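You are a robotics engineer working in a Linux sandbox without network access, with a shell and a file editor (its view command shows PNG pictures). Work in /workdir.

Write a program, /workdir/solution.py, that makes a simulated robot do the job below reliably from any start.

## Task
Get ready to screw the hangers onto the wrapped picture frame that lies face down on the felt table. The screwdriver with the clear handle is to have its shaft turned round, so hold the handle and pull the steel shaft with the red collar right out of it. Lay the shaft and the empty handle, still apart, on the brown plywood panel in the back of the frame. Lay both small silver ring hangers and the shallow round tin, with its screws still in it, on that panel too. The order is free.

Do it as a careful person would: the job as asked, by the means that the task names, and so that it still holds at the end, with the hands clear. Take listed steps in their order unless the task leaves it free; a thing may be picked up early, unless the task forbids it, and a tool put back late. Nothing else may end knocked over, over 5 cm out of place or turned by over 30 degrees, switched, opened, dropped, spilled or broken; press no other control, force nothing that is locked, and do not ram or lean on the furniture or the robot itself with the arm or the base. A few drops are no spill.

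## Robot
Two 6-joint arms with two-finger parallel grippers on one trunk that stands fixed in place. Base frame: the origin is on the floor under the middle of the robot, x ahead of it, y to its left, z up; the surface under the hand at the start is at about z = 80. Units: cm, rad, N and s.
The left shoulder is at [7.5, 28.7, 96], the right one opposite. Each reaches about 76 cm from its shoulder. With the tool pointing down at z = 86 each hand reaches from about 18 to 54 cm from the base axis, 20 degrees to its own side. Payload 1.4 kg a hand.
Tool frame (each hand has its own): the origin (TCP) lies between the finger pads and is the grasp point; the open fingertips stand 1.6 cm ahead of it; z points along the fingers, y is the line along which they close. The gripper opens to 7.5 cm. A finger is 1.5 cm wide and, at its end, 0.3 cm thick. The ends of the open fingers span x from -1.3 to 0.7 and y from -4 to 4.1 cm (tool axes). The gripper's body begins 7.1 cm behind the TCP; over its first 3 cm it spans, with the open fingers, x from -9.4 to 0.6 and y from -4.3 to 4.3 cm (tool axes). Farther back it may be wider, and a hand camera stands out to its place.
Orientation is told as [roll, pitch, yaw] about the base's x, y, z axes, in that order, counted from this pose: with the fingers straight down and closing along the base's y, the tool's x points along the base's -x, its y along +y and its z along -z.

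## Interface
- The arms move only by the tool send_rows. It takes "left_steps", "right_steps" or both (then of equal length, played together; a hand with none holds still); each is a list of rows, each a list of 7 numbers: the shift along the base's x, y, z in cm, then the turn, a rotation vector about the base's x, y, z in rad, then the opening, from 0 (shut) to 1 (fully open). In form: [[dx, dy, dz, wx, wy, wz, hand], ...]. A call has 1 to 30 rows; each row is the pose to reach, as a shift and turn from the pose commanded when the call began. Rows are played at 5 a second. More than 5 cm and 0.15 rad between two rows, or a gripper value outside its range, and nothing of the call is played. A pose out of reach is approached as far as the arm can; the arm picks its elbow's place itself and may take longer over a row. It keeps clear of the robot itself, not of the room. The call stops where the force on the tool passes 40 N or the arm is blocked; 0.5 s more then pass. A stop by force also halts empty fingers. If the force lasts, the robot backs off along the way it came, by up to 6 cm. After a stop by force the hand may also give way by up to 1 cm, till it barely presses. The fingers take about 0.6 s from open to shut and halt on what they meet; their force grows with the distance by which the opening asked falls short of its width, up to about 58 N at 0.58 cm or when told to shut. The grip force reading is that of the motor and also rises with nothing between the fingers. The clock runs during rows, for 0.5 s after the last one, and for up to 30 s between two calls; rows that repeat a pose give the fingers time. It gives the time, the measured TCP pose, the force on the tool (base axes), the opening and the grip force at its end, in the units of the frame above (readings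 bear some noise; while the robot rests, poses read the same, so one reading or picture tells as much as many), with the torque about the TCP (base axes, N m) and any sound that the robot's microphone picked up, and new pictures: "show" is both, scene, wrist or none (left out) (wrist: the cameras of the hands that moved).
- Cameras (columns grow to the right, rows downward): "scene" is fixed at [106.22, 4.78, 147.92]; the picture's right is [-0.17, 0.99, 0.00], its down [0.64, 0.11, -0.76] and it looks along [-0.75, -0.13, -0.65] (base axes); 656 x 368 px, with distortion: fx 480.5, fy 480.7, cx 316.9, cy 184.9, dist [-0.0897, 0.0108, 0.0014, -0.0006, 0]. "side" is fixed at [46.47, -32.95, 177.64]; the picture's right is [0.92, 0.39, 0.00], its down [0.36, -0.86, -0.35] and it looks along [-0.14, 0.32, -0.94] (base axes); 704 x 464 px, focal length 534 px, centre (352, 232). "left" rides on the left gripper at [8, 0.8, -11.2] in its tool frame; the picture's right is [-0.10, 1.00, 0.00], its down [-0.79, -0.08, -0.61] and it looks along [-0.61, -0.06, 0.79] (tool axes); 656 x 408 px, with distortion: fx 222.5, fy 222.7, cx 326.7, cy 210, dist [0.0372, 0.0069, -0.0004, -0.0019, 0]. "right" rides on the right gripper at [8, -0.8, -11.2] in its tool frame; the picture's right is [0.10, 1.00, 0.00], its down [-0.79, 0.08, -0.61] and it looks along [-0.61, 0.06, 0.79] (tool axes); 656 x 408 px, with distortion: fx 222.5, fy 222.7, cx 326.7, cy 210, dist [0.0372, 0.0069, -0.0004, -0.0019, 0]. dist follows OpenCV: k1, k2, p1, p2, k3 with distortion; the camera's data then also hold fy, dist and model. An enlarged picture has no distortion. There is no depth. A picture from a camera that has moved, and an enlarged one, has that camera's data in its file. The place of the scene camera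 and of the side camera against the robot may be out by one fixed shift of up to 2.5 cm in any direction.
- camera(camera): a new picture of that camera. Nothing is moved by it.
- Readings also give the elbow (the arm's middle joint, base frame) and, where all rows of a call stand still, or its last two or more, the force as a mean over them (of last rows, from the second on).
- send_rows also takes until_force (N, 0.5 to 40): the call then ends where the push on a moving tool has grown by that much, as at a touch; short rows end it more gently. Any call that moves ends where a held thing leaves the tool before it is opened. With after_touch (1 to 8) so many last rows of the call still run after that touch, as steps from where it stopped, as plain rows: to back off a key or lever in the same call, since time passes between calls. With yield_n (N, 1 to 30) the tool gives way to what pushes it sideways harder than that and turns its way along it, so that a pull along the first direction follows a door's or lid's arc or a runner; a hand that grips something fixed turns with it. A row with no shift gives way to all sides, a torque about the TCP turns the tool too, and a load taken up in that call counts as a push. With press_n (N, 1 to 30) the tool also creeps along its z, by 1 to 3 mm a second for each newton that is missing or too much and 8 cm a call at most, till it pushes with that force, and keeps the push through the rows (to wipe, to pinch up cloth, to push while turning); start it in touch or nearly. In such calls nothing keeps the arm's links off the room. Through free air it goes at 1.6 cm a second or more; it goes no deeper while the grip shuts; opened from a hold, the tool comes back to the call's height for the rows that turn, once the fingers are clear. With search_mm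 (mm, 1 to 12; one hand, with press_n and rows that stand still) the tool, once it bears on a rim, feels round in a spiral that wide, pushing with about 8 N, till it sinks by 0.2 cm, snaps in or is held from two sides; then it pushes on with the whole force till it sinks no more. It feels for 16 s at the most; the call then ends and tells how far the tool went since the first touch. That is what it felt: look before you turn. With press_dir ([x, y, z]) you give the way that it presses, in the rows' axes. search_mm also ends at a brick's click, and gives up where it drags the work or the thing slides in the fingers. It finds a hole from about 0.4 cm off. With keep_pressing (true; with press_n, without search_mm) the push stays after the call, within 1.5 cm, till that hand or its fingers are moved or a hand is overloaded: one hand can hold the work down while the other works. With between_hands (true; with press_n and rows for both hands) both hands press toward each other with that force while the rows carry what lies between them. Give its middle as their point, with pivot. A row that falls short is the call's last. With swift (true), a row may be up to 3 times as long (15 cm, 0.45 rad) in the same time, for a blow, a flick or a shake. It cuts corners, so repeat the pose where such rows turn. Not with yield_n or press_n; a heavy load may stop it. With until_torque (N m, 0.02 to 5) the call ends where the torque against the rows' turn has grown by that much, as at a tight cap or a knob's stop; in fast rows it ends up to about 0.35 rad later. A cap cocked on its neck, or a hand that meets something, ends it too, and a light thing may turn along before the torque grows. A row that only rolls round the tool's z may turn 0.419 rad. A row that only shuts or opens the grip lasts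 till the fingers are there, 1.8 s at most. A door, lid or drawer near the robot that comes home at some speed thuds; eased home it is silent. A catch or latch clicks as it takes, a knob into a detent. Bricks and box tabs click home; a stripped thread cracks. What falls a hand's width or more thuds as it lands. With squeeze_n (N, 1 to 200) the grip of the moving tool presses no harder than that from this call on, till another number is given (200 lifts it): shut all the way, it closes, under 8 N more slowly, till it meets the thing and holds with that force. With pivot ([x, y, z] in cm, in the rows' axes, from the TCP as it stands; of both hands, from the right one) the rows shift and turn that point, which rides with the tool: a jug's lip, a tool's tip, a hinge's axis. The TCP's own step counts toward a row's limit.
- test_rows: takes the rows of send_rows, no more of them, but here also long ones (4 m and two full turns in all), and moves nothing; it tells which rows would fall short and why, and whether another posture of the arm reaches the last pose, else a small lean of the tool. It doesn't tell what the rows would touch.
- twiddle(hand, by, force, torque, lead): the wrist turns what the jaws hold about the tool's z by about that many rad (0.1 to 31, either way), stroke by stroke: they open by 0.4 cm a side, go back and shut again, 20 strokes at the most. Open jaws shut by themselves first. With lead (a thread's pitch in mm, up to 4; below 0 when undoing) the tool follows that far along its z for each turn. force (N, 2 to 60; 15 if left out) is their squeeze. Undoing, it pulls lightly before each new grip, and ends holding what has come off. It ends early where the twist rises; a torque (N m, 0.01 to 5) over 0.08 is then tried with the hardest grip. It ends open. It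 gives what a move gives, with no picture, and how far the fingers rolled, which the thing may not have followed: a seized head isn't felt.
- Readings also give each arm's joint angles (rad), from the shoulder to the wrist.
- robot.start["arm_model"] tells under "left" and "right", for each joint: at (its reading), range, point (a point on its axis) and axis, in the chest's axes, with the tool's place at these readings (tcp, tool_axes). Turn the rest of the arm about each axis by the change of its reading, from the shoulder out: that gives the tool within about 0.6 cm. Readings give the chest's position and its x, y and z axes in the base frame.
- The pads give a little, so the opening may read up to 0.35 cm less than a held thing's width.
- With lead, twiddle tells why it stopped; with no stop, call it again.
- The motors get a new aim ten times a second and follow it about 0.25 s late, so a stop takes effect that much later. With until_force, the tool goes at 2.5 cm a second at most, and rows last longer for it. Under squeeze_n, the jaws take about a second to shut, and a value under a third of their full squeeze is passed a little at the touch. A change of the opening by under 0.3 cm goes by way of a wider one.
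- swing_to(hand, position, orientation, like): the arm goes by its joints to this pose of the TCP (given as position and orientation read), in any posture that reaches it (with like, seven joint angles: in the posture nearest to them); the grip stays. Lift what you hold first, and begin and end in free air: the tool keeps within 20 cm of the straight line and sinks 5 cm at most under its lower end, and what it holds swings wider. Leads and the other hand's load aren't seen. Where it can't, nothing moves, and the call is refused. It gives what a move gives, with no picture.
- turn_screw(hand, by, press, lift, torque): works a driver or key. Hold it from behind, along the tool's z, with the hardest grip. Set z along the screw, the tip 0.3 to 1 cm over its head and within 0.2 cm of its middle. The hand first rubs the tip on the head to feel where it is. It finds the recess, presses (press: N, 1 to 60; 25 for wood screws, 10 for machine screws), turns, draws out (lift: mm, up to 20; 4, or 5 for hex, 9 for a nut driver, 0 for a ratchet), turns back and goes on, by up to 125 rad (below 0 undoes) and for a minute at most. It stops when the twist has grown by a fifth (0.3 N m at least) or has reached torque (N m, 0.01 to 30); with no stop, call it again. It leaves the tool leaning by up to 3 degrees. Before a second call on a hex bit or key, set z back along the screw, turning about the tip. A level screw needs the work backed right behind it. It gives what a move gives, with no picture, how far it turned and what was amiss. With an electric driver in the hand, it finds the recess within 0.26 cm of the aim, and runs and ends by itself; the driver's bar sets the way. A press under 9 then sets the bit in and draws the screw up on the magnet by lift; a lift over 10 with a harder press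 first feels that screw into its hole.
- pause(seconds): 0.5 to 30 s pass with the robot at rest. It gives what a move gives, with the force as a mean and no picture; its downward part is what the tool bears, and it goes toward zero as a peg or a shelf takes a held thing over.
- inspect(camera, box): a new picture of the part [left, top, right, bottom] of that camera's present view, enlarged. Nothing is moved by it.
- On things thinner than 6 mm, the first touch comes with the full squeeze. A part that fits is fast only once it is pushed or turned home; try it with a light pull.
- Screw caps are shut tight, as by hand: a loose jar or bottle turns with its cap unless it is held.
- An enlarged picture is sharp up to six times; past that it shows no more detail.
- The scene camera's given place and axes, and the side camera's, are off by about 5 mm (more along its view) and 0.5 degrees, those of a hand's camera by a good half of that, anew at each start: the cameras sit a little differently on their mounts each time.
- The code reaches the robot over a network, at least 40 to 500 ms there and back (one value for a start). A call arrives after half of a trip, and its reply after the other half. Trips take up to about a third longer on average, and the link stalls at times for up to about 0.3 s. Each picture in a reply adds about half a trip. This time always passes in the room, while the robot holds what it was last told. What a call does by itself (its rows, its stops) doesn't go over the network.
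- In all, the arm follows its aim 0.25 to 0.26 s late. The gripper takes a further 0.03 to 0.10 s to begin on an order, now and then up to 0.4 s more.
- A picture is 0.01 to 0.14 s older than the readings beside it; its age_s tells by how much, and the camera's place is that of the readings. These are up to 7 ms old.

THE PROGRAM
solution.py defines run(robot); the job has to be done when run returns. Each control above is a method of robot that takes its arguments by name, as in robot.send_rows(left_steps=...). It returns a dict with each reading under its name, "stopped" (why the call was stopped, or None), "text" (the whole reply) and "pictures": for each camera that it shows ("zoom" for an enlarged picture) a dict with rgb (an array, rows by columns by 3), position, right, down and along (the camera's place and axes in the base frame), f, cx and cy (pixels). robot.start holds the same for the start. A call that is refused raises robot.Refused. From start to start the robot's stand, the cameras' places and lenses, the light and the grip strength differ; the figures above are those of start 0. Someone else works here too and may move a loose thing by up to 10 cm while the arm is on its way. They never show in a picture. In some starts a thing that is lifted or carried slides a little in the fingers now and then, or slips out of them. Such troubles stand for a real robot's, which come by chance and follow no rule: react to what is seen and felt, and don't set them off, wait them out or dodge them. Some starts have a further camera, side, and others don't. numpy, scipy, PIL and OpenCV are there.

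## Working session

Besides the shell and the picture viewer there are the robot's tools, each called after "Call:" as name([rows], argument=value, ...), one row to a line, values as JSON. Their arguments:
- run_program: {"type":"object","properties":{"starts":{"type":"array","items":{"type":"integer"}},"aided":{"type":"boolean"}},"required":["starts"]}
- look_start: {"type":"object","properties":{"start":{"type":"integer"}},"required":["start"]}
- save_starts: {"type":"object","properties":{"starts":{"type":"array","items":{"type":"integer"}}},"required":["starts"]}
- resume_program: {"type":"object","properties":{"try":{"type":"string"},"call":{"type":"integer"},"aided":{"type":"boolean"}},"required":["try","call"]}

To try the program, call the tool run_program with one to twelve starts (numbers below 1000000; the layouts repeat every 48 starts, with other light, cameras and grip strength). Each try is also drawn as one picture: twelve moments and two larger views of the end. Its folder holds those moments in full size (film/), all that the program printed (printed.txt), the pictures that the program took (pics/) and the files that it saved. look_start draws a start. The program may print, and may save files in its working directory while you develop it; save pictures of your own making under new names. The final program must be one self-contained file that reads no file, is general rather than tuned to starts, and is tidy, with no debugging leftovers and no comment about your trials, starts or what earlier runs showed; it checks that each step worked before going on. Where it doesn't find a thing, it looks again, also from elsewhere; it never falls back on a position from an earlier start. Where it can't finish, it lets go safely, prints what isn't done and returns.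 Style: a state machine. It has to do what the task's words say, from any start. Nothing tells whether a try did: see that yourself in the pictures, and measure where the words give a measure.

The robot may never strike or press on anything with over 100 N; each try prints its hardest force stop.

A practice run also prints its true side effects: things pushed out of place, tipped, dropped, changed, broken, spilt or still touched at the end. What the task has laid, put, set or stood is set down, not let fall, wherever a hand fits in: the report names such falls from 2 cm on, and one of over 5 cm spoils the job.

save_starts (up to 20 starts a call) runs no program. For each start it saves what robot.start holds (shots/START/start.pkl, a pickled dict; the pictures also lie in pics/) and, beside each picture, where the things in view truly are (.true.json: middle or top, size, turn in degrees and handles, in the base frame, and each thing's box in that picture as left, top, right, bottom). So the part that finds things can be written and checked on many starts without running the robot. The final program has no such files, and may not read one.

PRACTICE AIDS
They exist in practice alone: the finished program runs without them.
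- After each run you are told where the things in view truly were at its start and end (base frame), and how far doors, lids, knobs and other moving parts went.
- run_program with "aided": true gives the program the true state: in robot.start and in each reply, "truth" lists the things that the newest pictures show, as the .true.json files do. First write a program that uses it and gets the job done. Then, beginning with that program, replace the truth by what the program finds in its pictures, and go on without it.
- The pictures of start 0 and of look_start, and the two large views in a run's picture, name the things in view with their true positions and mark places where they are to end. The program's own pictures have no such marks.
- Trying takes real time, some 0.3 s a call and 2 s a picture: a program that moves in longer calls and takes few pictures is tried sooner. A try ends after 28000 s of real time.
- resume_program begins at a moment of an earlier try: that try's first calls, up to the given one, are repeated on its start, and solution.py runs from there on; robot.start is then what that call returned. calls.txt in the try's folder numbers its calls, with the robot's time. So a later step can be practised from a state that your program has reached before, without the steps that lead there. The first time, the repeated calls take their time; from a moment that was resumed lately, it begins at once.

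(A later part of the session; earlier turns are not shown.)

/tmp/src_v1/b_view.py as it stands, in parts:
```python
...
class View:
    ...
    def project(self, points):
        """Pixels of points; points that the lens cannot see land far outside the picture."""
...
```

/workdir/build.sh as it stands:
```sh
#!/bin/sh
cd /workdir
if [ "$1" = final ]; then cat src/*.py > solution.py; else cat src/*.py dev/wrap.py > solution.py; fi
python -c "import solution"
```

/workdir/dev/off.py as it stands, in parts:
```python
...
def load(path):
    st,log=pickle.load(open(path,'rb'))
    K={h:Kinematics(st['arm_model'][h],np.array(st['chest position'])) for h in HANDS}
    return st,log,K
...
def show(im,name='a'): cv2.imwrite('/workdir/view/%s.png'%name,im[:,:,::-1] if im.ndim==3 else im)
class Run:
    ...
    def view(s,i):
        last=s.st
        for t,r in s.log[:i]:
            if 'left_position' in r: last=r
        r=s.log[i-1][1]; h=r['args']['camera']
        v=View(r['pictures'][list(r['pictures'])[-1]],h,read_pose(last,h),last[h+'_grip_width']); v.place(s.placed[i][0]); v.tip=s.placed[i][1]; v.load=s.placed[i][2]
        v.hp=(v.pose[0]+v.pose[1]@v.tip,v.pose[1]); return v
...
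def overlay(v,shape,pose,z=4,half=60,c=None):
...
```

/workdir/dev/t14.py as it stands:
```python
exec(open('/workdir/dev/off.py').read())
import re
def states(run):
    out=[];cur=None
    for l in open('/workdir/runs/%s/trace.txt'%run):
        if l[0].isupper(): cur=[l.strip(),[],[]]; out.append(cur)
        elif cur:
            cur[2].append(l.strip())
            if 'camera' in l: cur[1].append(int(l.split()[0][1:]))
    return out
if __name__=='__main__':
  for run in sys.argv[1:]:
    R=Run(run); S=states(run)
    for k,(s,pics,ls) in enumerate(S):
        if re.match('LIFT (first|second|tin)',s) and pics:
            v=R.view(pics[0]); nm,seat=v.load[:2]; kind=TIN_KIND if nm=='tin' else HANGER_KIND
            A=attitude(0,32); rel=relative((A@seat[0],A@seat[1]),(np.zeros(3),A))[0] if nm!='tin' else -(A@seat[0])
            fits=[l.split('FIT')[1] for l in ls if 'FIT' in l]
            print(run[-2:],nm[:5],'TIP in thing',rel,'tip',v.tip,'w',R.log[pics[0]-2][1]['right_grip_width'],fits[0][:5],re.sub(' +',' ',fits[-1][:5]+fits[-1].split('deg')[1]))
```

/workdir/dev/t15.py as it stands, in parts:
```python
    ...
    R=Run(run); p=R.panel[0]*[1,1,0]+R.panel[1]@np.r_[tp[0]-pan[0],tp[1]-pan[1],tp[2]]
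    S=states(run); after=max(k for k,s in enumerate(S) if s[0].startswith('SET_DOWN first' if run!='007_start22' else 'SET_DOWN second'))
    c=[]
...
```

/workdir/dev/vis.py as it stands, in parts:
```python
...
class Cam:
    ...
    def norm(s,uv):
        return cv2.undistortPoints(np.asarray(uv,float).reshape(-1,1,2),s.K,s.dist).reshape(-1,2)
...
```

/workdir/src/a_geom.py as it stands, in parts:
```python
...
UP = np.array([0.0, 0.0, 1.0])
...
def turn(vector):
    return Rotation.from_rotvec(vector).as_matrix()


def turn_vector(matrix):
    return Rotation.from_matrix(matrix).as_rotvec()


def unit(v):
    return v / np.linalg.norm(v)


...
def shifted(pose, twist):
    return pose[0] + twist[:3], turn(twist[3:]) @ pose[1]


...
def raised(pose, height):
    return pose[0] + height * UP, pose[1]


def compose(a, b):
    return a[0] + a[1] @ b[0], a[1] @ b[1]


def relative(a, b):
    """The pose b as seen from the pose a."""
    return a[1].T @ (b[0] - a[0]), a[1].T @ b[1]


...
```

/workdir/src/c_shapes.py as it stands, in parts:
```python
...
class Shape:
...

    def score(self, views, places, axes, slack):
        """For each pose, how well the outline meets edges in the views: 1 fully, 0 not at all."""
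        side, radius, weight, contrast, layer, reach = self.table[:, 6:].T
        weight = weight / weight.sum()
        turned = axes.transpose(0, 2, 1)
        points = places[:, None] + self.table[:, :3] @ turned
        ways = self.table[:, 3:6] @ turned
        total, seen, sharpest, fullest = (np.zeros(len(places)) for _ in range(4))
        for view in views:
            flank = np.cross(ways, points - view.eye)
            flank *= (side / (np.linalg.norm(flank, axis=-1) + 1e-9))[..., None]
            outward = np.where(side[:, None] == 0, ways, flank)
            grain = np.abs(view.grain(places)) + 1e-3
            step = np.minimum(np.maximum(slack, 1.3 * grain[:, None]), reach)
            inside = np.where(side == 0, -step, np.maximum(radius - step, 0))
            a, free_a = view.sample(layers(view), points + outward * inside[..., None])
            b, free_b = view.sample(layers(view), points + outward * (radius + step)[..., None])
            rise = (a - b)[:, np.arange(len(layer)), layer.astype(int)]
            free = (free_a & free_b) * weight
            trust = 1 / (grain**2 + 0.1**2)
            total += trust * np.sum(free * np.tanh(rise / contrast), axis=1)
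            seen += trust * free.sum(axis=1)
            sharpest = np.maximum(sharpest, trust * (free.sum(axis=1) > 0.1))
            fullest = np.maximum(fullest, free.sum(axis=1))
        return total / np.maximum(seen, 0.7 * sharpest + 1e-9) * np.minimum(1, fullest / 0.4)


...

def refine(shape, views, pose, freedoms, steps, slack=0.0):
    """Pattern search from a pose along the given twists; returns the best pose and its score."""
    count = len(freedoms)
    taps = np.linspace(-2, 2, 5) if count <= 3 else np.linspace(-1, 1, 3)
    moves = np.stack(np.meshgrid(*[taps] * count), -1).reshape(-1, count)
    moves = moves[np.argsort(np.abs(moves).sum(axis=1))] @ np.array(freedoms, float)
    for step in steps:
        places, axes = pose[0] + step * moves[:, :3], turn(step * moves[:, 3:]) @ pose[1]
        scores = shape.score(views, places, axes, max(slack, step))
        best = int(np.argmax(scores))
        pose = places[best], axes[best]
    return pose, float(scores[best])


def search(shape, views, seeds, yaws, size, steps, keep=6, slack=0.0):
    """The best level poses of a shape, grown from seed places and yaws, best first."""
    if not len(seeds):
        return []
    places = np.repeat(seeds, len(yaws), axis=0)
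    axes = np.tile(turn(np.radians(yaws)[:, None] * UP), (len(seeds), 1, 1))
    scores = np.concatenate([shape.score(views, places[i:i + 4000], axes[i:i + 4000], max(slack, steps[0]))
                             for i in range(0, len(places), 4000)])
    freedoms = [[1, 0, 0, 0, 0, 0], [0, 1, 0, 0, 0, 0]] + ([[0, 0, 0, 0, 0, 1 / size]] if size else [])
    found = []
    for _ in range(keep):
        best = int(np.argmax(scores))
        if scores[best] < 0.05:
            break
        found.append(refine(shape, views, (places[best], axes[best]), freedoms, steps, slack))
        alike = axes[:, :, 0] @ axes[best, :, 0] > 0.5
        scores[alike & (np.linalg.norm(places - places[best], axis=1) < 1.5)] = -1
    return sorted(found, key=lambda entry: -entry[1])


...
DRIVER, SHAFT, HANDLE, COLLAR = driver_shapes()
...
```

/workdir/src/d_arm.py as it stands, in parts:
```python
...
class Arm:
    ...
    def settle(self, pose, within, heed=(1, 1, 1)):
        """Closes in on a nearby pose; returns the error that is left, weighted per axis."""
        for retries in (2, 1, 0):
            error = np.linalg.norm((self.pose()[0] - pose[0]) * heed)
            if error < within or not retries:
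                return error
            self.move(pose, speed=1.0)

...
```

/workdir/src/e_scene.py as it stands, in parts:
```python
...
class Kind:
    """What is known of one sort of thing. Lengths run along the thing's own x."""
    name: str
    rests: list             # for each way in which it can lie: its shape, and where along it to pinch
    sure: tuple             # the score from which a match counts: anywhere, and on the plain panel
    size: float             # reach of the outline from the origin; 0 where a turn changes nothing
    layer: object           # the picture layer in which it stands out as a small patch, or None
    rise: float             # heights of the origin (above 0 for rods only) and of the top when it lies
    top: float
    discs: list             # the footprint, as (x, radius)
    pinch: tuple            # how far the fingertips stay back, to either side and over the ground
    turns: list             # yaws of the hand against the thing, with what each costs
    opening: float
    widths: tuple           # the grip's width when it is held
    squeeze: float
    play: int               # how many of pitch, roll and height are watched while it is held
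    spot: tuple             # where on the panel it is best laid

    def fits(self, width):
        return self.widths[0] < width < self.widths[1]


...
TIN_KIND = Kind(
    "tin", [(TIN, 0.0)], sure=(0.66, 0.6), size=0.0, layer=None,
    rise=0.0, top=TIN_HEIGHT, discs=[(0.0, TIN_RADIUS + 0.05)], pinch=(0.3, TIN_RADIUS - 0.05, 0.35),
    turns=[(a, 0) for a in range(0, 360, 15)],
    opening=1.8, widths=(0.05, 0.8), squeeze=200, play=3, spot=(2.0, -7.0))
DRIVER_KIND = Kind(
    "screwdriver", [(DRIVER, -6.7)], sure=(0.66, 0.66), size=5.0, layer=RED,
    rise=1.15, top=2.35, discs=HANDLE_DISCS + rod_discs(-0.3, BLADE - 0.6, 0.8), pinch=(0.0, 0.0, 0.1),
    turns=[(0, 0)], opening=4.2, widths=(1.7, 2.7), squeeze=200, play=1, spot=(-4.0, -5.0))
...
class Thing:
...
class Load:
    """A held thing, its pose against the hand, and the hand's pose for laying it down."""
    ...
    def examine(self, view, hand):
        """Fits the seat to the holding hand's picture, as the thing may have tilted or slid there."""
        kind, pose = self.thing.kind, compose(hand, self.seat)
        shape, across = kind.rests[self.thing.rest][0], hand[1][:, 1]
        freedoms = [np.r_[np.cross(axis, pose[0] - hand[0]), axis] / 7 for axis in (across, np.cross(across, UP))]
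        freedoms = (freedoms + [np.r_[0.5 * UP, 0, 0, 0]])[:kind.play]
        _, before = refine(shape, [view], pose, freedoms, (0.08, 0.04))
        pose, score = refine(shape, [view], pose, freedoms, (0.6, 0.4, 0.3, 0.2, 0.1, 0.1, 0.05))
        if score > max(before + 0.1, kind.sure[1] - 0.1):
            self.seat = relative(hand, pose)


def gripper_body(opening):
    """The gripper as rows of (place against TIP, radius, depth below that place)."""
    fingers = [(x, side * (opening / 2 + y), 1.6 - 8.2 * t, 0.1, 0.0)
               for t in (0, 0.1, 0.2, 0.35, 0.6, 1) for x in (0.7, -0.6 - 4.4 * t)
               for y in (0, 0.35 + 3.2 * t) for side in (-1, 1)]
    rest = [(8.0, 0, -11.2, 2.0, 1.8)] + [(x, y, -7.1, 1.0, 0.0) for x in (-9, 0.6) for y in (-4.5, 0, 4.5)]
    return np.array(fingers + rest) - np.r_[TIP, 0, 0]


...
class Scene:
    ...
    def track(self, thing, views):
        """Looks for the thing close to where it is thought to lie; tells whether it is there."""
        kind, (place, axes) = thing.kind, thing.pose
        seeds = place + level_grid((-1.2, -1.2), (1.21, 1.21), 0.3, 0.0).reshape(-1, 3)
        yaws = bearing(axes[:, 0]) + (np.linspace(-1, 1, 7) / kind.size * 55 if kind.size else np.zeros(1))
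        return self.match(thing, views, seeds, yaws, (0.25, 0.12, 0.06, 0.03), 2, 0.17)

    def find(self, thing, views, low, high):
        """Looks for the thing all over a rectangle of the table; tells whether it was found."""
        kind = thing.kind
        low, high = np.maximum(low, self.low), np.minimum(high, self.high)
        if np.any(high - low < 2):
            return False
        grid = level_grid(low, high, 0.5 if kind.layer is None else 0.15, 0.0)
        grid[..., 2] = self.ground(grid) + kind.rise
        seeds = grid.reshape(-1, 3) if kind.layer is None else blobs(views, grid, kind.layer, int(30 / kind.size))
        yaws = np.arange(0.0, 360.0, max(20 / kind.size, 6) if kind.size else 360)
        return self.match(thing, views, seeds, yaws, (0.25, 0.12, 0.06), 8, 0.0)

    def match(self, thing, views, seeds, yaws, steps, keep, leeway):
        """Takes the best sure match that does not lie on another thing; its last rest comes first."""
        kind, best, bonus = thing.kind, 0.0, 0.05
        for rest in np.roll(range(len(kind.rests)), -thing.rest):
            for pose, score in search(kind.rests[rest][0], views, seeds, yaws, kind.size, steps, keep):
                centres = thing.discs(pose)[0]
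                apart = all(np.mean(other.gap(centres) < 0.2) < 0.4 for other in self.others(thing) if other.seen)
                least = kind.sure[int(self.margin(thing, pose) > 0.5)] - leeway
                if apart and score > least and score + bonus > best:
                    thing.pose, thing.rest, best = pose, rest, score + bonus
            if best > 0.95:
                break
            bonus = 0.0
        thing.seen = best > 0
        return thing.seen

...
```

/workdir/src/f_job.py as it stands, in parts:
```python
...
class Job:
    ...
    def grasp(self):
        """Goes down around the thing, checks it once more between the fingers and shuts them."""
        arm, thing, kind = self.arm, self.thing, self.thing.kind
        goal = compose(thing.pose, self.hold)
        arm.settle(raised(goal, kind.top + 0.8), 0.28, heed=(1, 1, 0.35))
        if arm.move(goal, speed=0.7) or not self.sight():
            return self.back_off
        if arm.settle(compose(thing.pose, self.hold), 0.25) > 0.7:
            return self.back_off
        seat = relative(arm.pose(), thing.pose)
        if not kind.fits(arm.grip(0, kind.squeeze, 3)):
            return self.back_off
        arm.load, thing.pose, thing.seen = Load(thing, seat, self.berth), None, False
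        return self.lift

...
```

View /workdir/view/a.png

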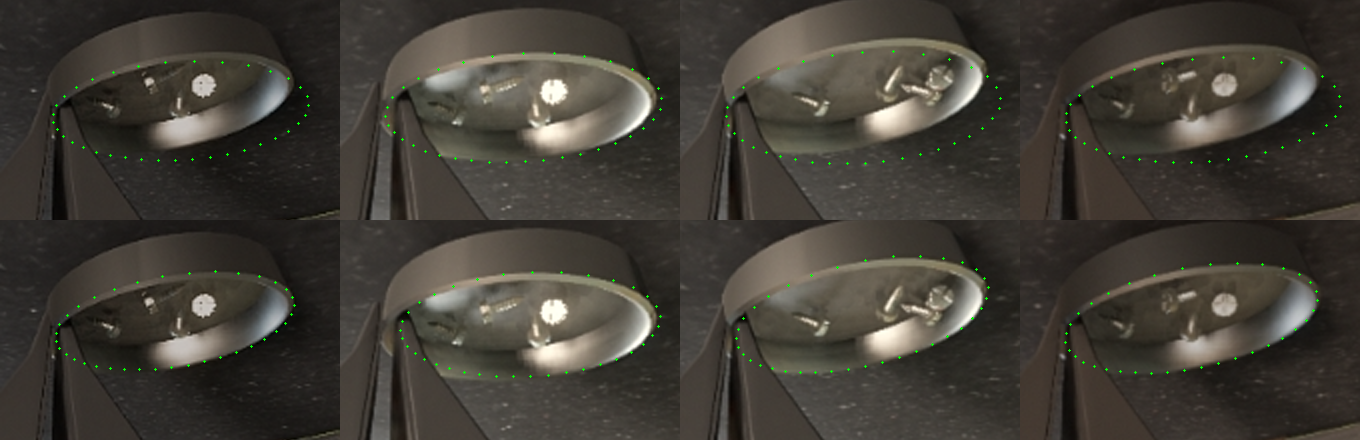

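```bash
cd /workdir && python - <<'E'
p='src/c_shapes.py'; s=open(p).read()
s=s.replace('''    def score(self, views, places, axes, slack):
        """For each pose, how well the outline meets edges in the views: 1 fully, 0 not at all."""
''','''    def score(self, views, places, axes, slack, home=None):
        """For each pose, how well the outline meets edges in the views: 1 fully, 0 not at all.

        With a home, the pose that is expected, each centimetre away from it costs a little.
        """
''')
s=s.replace('''        return total / np.maximum(seen, 0.7 * sharpest + 1e-9) * np.minimum(1, fullest / 0.4)
''','''        scores = total / np.maximum(seen, 0.7 * sharpest + 1e-9) * np.minimum(1, fullest / 0.4)
        if home:
            scores -= 0.07 * np.linalg.norm(points - home[0] - self.table[:, :3] @ home[1].T, axis=-1).mean(axis=1)
        return scores
''')
s=s.replace("def refine(shape, views, pose, freedoms, steps, slack=0.0):","def refine(shape, views, pose, freedoms, steps, slack=0.0, home=None):")
s=s.replace("scores = shape.score(views, places, axes, max(slack, step))","scores = shape.score(views, places, axes, max(slack, step), home)")
s=s.replace("def search(shape, views, seeds, yaws, size, steps, keep=6, slack=0.0):","def search(shape, views, seeds, yaws, size, steps, keep, slack=0.0, home=None):")
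s=s.replace("axes[i:i + 4000], max(slack, steps[0]))","axes[i:i + 4000], max(slack, steps[0]), home)")
s=s.replace("freedoms, steps, slack))","freedoms, steps, slack, home))")
open(p,'w').write(s)
p='src/e_scene.py'; s=open(p).read()
a=s.index("        shape, across = kind.rests"); b=s.index("def gripper_body")
s=s[:a]+'''        across = hand[1][:, 1]
        ahead = unit(np.cross(across, UP))
        pitch, roll = (np.r_[np.cross(axis, pose[0] - hand[0]), axis] / 7 for axis in (across, ahead))
        freedoms = [pitch, roll, np.r_[ahead, 0, 0, 0]][:kind.play]
        pose, score = refine(kind.rests[0][0], [view], pose, freedoms, (0.4, 0.3, 0.2, 0.1, 0.1, 0.05), home=pose)
        if score > kind.sure[1] - 0.1:
            self.seat = relative(hand, pose)


'''+s[b:]
s=s.replace("# how many of pitch, roll and height are watched while it is held","# how many of pitch, roll and swing are watched while it is held")
s=s.replace("return self.match(thing, views, seeds, yaws, (0.25, 0.12, 0.06, 0.03), 2, 0.17)","return self.match(thing, views, seeds, yaws, thing.pose)")
s=s.replace("return self.match(thing, views, seeds, yaws, (0.25, 0.12, 0.06), 8, 0.0)","return self.match(thing, views, seeds, yaws)")
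s=s.replace('''    def match(self, thing, views, seeds, yaws, steps, keep, leeway):
        """Takes the best sure match that does not lie on another thing; its last rest comes first."""
        kind, best, bonus = thing.kind, 0.0, 0.05
        for rest in np.roll(range(len(kind.rests)), -thing.rest):
            for pose, score in search(kind.rests[rest][0], views, seeds, yaws, kind.size, steps, keep):
''','''    def match(self, thing, views, seeds, yaws, home=None):
        """Takes the best sure match that does not lie on another thing; its last rest comes first."""
        kind, best, bonus = thing.kind, 0.0, 0.05
        steps, keep, leeway = ((0.25, 0.12, 0.06, 0.03), 2, 0.18) if home else ((0.25, 0.12, 0.06), 8, 0.0)
        for rest in np.roll(range(len(kind.rests)), -thing.rest):
            for pose, score in search(kind.rests[rest][0], views, seeds, yaws, kind.size, steps, keep, home=home):
''')
open(p,'w').write(s)
p='src/d_arm.py'; s=open(p).read()
s=s.replace('''        """Closes in on a nearby pose; returns the error that is left, weighted per axis."""
        for retries in (2, 1, 0):
            error = np.linalg.norm((self.pose()[0] - pose[0]) * heed)
''','''        """Closes in on a nearby pose; returns the error that is left, heeded ahead, across and upward."""
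        across = pose[1][:, 1]
        for retries in (2, 1, 0):
            error = np.linalg.norm(heed * ([np.cross(across, UP), across, UP] @ (self.pose()[0] - pose[0])))
''')
open(p,'w').write(s)
p='src/f_job.py'; s=open(p).read()
s=s.replace('''        arm.settle(raised(goal, kind.top + 0.8), 0.28, heed=(1, 1, 0.35))
''','''        ahead = 0.3 if kind.rise else 1.0
        arm.settle(raised(goal, kind.top + 0.8), 0.28, heed=(ahead, 1, 0.35))
''').replace("arm.settle(compose(thing.pose, self.hold), 0.25) > 0.7","arm.settle(compose(thing.pose, self.hold), 0.25, heed=(ahead, 1, 1)) > 0.7")
open(p,'w').write(s)
E
cat > dev/t22.py <<'E'
exec(open('/workdir/dev/t14.py').read().split("if __name__")[0])
for run in sys.argv[2:]:
    R=Run(run); S=states(run); out=''
    kind={'tin':TIN_KIND,'screwdriver':DRIVER_KIND}[sys.argv[1]]
    for k,(s,pics,ls) in enumerate(S):
        if re.match('(LIFT|CARRY|PRESENT) '+sys.argv[1],s) and pics:
            v=R.view(pics[0])
            if s.startswith('LIFT'): s0=v.load[1]; ld=Load(Thing(kind),s0); out+='\n'+run[-2:]+' w%.2f'%R.log[pics[0]-2][1]['right_grip_width']
            hand=v.hp; ld.examine(v,hand); pose=compose(hand,s0); now=compose(hand,ld.seat); ac=hand[1][:,1]; ah=np.cross(ac,UP)
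            A=np.array([ah,ac,UP]); w=np.degrees(A@turn_vector(now[1]@pose[1].T))
            out+=' | %.2f r%4.1f p%4.1f a%4.1f'%(kind.rests[0][0].score([v],now[0][None],now[1][None],0.05)[0],w[0],w[1],ah@(now[0]-pose[0]))
    print(out.strip())
E
python dev/t22.py tin 009_start2{2,3,4,8} 007_start2{0,1,4,5,6,7}; python dev/t22.py screwdriver 009_start2{2,3,4,8} 007_start2{0,2}
```

```text
22 w0.15 | 0.66 r-7.8 p-1.6 a 0.5 | 0.59 r-9.0 p 2.5 a 1.2 | 0.67 r-8.2 p 3.3 a 1.2 | 0.66 r-8.2 p 3.7 a 1.2
23 w0.45 | 0.70 r-1.2 p 0.4 a 0.0
23 w0.15 | 0.72 r-8.6 p-0.8 a 0.3 | 0.66 r-9.4 p-1.2 a 0.4 | 0.66 r-9.0 p-0.4 a 0.3 | 0.71 r-8.6 p-0.4 a 0.3
24 w0.16 | 0.62 r-9.4 p-2.9 a 0.7 | 0.29 r-9.4 p-2.9 a 0.7 | 0.70 r-9.4 p-2.5 a 0.5 | 0.73 r-8.9 p-2.9 a 0.6
28 w0.44 | 0.70 r-0.4 p-2.0 a 0.1 | 0.80 r 0.8 p-9.0 a 0.6 | 0.76 r-3.3 p-2.0 a 0.1 | 0.83 r-3.7 p-2.4 a 0.1
20 w0.18 | 0.62 r-9.4 p-2.9 a 0.6 | 0.75 r-9.7 p-2.0 a 0.6
21 w0.46 | 0.68 r-1.2 p 0.8 a 0.0 | 0.90 r-5.7 p-0.8 a 0.2
24 w0.14 | 0.71 r-8.2 p-2.0 a 0.4 | 0.69 r-11.8 p-2.1 a 0.3
25 w0.41 | 0.75 r-0.8 p-1.2 a 0.4 | 0.88 r-4.9 p-3.3 a 0.4
26 w0.46 | 0.74 r-0.4 p-0.8 a 0.3 | 0.86 r-6.5 p-2.5 a 0.3
27 w0.45 | 0.71 r-0.0 p-0.0 a-0.0 | 0.87 r-6.1 p-2.0 a 0.2
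22 w2.21 | 0.44 r 0.0 p 0.0 a 0.0 | 0.25 r 0.0 p 0.0 a 0.0 | 0.44 r 0.0 p 0.0 a 0.0 | 0.58 r-0.0 p-0.8 a-0.0
23 w2.21 | 0.37 r 0.0 p 0.0 a 0.0 | 0.49 r 0.0 p 0.0 a 0.0 | 0.41 r 0.0 p 0.0 a 0.0 | 0.51 r 0.0 p 0.0 a 0.0
24 w2.21 | 0.21 r 0.0 p 0.0 a 0.0 | 0.33 r 0.0 p 0.0 a 0.0 | 0.50 r 0.0 p 0.0 a 0.0 | 0.47 r 0.0 p 0.0 a 0.0
28 w2.14 | 0.43 r 0.0 p 0.0 a 0.0 | 0.49 r 0.0 p 0.0 a 0.0 | 0.60 r-0.0 p-0.0 a 0.0 | 0.60 r-0.0 p-1.6 a-0.0
20 w2.18 | 0.42 r 0.0 p 0.0 a 0.0 | 0.46 r 0.0 p 0.0 a 0.0
22 w2.22 | 0.35 r 0.0 p 0.0 a 0.0 | 0.11 r 0.0 p 0.0 a 0.0
```

```bash
cd /workdir && cat > dev/t23.py <<'E'
exec(open('/workdir/dev/t14.py').read().split("if __name__")[0])
def centred(seat):
    p,A=seat; x=A[:,0]; return p*[1,0,1],turn(np.cross(x,unit(x*[1,0,1])))@A
ims=[]
for run in sys.argv[1:]:
    R=Run(run); S=states(run); out=run[-2:]
    for k,(s,pics,ls) in enumerate(S):
        if re.match('(LIFT|PRESENT) screwdriver',s) and pics:
            v=R.view(pics[0])
            if s.startswith('LIFT'): s0=v.load[1]; out+=' y%.2f %.1f'%(s0[0][1],np.degrees(s0[1][1,0]))
            hand=v.hp; pose=compose(hand,centred(s0)); ac=hand[1][:,1]
            pitch=np.r_[np.cross(ac,pose[0]-hand[0]),ac]/7
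            P=[shifted(pose,np.radians(a)*7*pitch) for a in (-12,-6,-3,0,3,6,12)]
            sc=DRIVER.score([v],np.array([p[0] for p in P]),np.array([p[1] for p in P]),.1)
            out+='\n    '+' '.join('%5.2f'%x for x in sc)
            if len(ims)<8: ims.append(overlay(v,DRIVER,pose,2,85,v.project(hand[0]).astype(int)))
    print(out)
show(np.vstack([np.hstack(ims[:4]),np.hstack(ims[4:8])]))
E
python dev/t23.py 009_start2{2,4,8}
```

```text
22 y0.02 -0.0
    -0.01  0.34  0.50  0.44  0.25  0.07  0.05
     0.15  0.05  0.29  0.25  0.02 -0.05 -0.05
     0.11  0.21  0.45  0.41  0.17  0.19  0.21
     0.23  0.44  0.54  0.51  0.30  0.25  0.18
24 y-0.14 -0.1
     0.03  0.25  0.23  0.16  0.04 -0.03  0.11
     0.17  0.21  0.31  0.31 -0.08 -0.21 -0.11
     0.27  0.30  0.57  0.46  0.31  0.21  0.20
     0.16  0.51  0.64  0.59  0.43  0.16  0.10
28 y-0.17 0.1
     0.00  0.18  0.25  0.41  0.31  0.04 -0.00
     0.10  0.29  0.29  0.44  0.41  0.10  0.06
    -0.25  0.13  0.40  0.55  0.58  0.46  0.06
    -0.06  0.29  0.47  0.54  0.53  0.47  0.09
```

View /workdir/view/a.png

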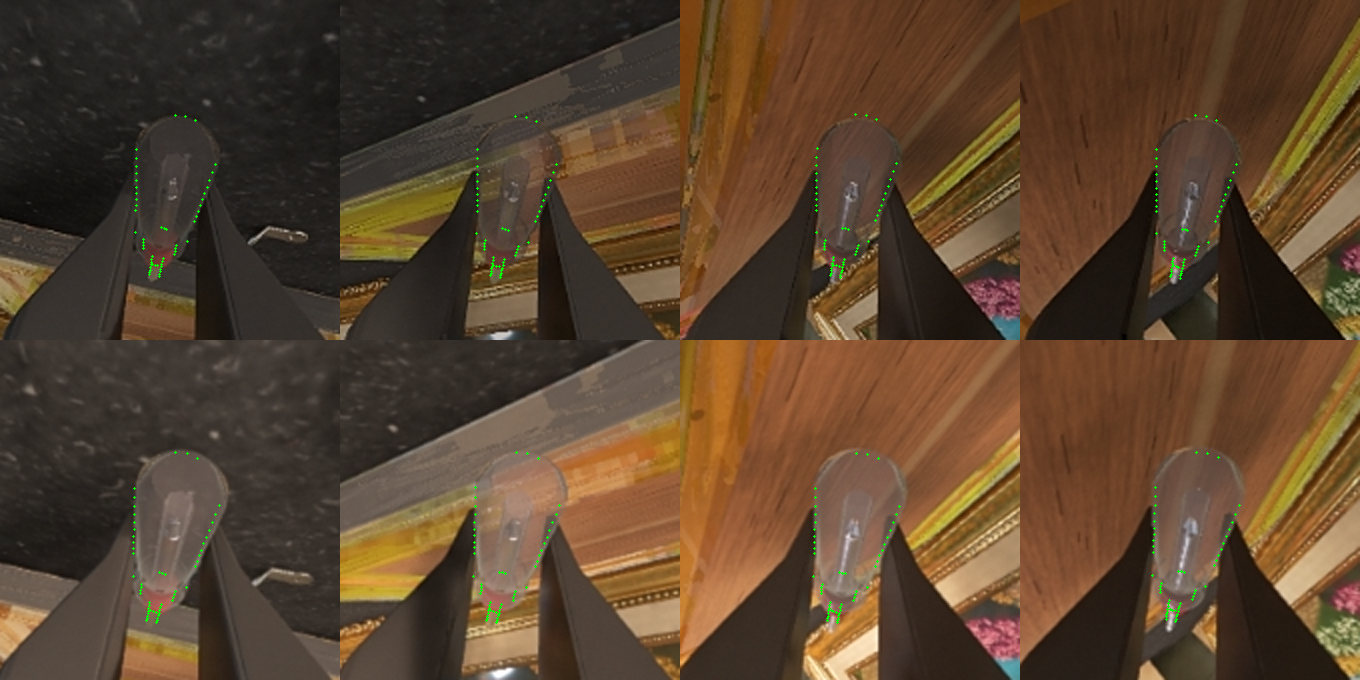

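```bash
cd /workdir && python - <<'E'
p='src/e_scene.py'; s=open(p).read()
s=s.replace('''        pose, score = refine(kind.rests[0][0], [view], pose, freedoms, (0.4, 0.3, 0.2, 0.1, 0.1, 0.05), home=pose)
        if score > kind.sure[1] - 0.1:
''','''        shape = kind.rests[0][0]
        _, before = refine(shape, [view], pose, freedoms, (0.08, 0.04))
        pose, score = refine(shape, [view], pose, freedoms, (0.6, 0.4, 0.3, 0.2, 0.1, 0.1, 0.05), home=pose)
        if score > max(before + 0.1, 0.4):
''')
open(p,'w').write(s)
E
python dev/t22.py tin 009_start2{2,3,4,8} 007_start2{0,1,4}; python dev/t22.py screwdriver 009_start2{2,3,4,8} 007_start2{0,2}; ./build.sh
cat > dev/sum.py <<'E'
import sys,re,glob,numpy as np
# sum.py run-prefix : one line a run, from the traces
for d in sorted(glob.glob('/workdir/runs/%s*'%sys.argv[1])):
    st=None; o={}; 
    for l in open(d+'/trace.txt'):
        if l[0].isupper(): st=' '.join(l.split()[:3]); k=l.split()[0]; nm=l.split()[1][:3]; continue
        if 'SEE' in l and k in('APPROACH','GRASP','SET_DOWN','REVIEW'):
            m=re.search(r'SEE (\w+) (\w+) rest (\d) ?([-\d.]*)',l)
            if m[4] and not(k=='REVIEW' and m[2]=='False' and float(m[4])<.4): o.setdefault(k[0],[]).append(m[1][:2].replace('ha','h'+m[1][3])+m[4][1:]+('' if m[2]=='True' else '!')+('' if m[3]=='0' else 'r'+m[3]))
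        if 'room' in l and k in('CARRY','PRESENT'): o.setdefault('room',[]).append(float(l.split('room')[1]))
        if 'miss' in l and k=='SET_DOWN' and 'room' in l: o.setdefault('dz',{})[st]=float(l.split(']')[0].split('[')[1].split()[2])
        if 'FIT' in l and k=='EYE_COLLAR': o['col']=max(o.get('col',0),float(l.split()[1]))
    print(d.split('start')[1],*['%s:%s'%(k,' '.join(o.get(k,[]))) for k in 'AGSR'],'dz',*o.get('dz',{}).values(),'col',o.get('col'),sep=' ')
E
python dev/sum.py 009
```

```text
22 w0.15 | 0.69 r-7.8 p-1.6 a 0.6 | 0.03 r-7.8 p-1.6 a 0.6 | 0.40 r-7.8 p-1.6 a 0.5 | 0.45 r-7.8 p-1.6 a 0.5
23 w0.45 | 0.55 r 0.0 p 0.0 a 0.0
23 w0.15 | 0.72 r-8.6 p-0.8 a 0.3 | 0.57 r-8.6 p-0.8 a 0.3 | 0.63 r-8.6 p-0.8 a 0.3 | 0.69 r-8.5 p-0.8 a 0.3
24 w0.16 | 0.62 r-9.4 p-2.5 a 0.7 | 0.69 r-1.2 p-12.2 a 0.7 | 0.67 r-10.2 p-2.5 a 0.7 | 0.64 r-10.2 p-2.5 a 0.7
28 w0.44 | 0.59 r 0.0 p 0.0 a 0.0 | 0.80 r 1.2 p-9.0 a 0.6 | 0.78 r-3.3 p-2.0 a 0.1 | 0.83 r-3.3 p-2.0 a 0.1
20 w0.18 | 0.62 r-9.4 p-2.4 a 0.6 | 0.65 r-9.4 p-2.4 a 0.6
21 w0.46 | 0.43 r 0.0 p 0.0 a 0.0 | 0.90 r-5.7 p-0.8 a 0.2
24 w0.14 | 0.71 r-8.2 p-2.0 a 0.4 | 0.07 r-8.1 p-2.0 a 0.4
22 w2.21 | 0.44 r 0.0 p 0.0 a 0.0 | 0.25 r 0.0 p 0.0 a 0.0 | 0.44 r 0.0 p 0.0 a 0.0 | 0.54 r 0.0 p 0.0 a 0.0
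23 w2.21 | 0.37 r 0.0 p 0.0 a 0.0 | 0.49 r 0.0 p 0.0 a 0.0 | 0.41 r 0.0 p 0.0 a 0.0 | 0.51 r 0.0 p 0.0 a 0.0
24 w2.21 | 0.21 r 0.0 p 0.0 a 0.0 | 0.33 r 0.0 p 0.0 a 0.0 | 0.50 r 0.0 p 0.0 a 0.0 | 0.47 r 0.0 p 0.0 a 0.0
28 w2.14 | 0.43 r 0.0 p 0.0 a 0.0 | 0.49 r 0.0 p 0.0 a 0.0 | 0.60 r 0.0 p 0.0 a 0.0 | 0.51 r 0.0 p 0.0 a 0.0
20 w2.18 | 0.42 r 0.0 p 0.0 a 0.0 | 0.46 r 0.0 p 0.0 a 0.0
22 w2.22 | 0.35 r 0.0 p 0.0 a 0.0 | 0.11 r 0.0 p 0.0 a 0.0Traceback (most recent call last):
  File "/workdir/dev/sum.py", line 9, in <module>
    if m[4] and not(k=='REVIEW' and m[2]=='False' and float(m[4])<.4): o.setdefault(k[0],[]).append(m[1][:2].replace('ha','h'+m[1][3])+m[4][1:]+('' if m[2]=='True' else '!')+('' if m[3]=='0' else 'r'+m[3]))
                                                                                                                              ~~~~^^^
IndexError: string index out of range
```

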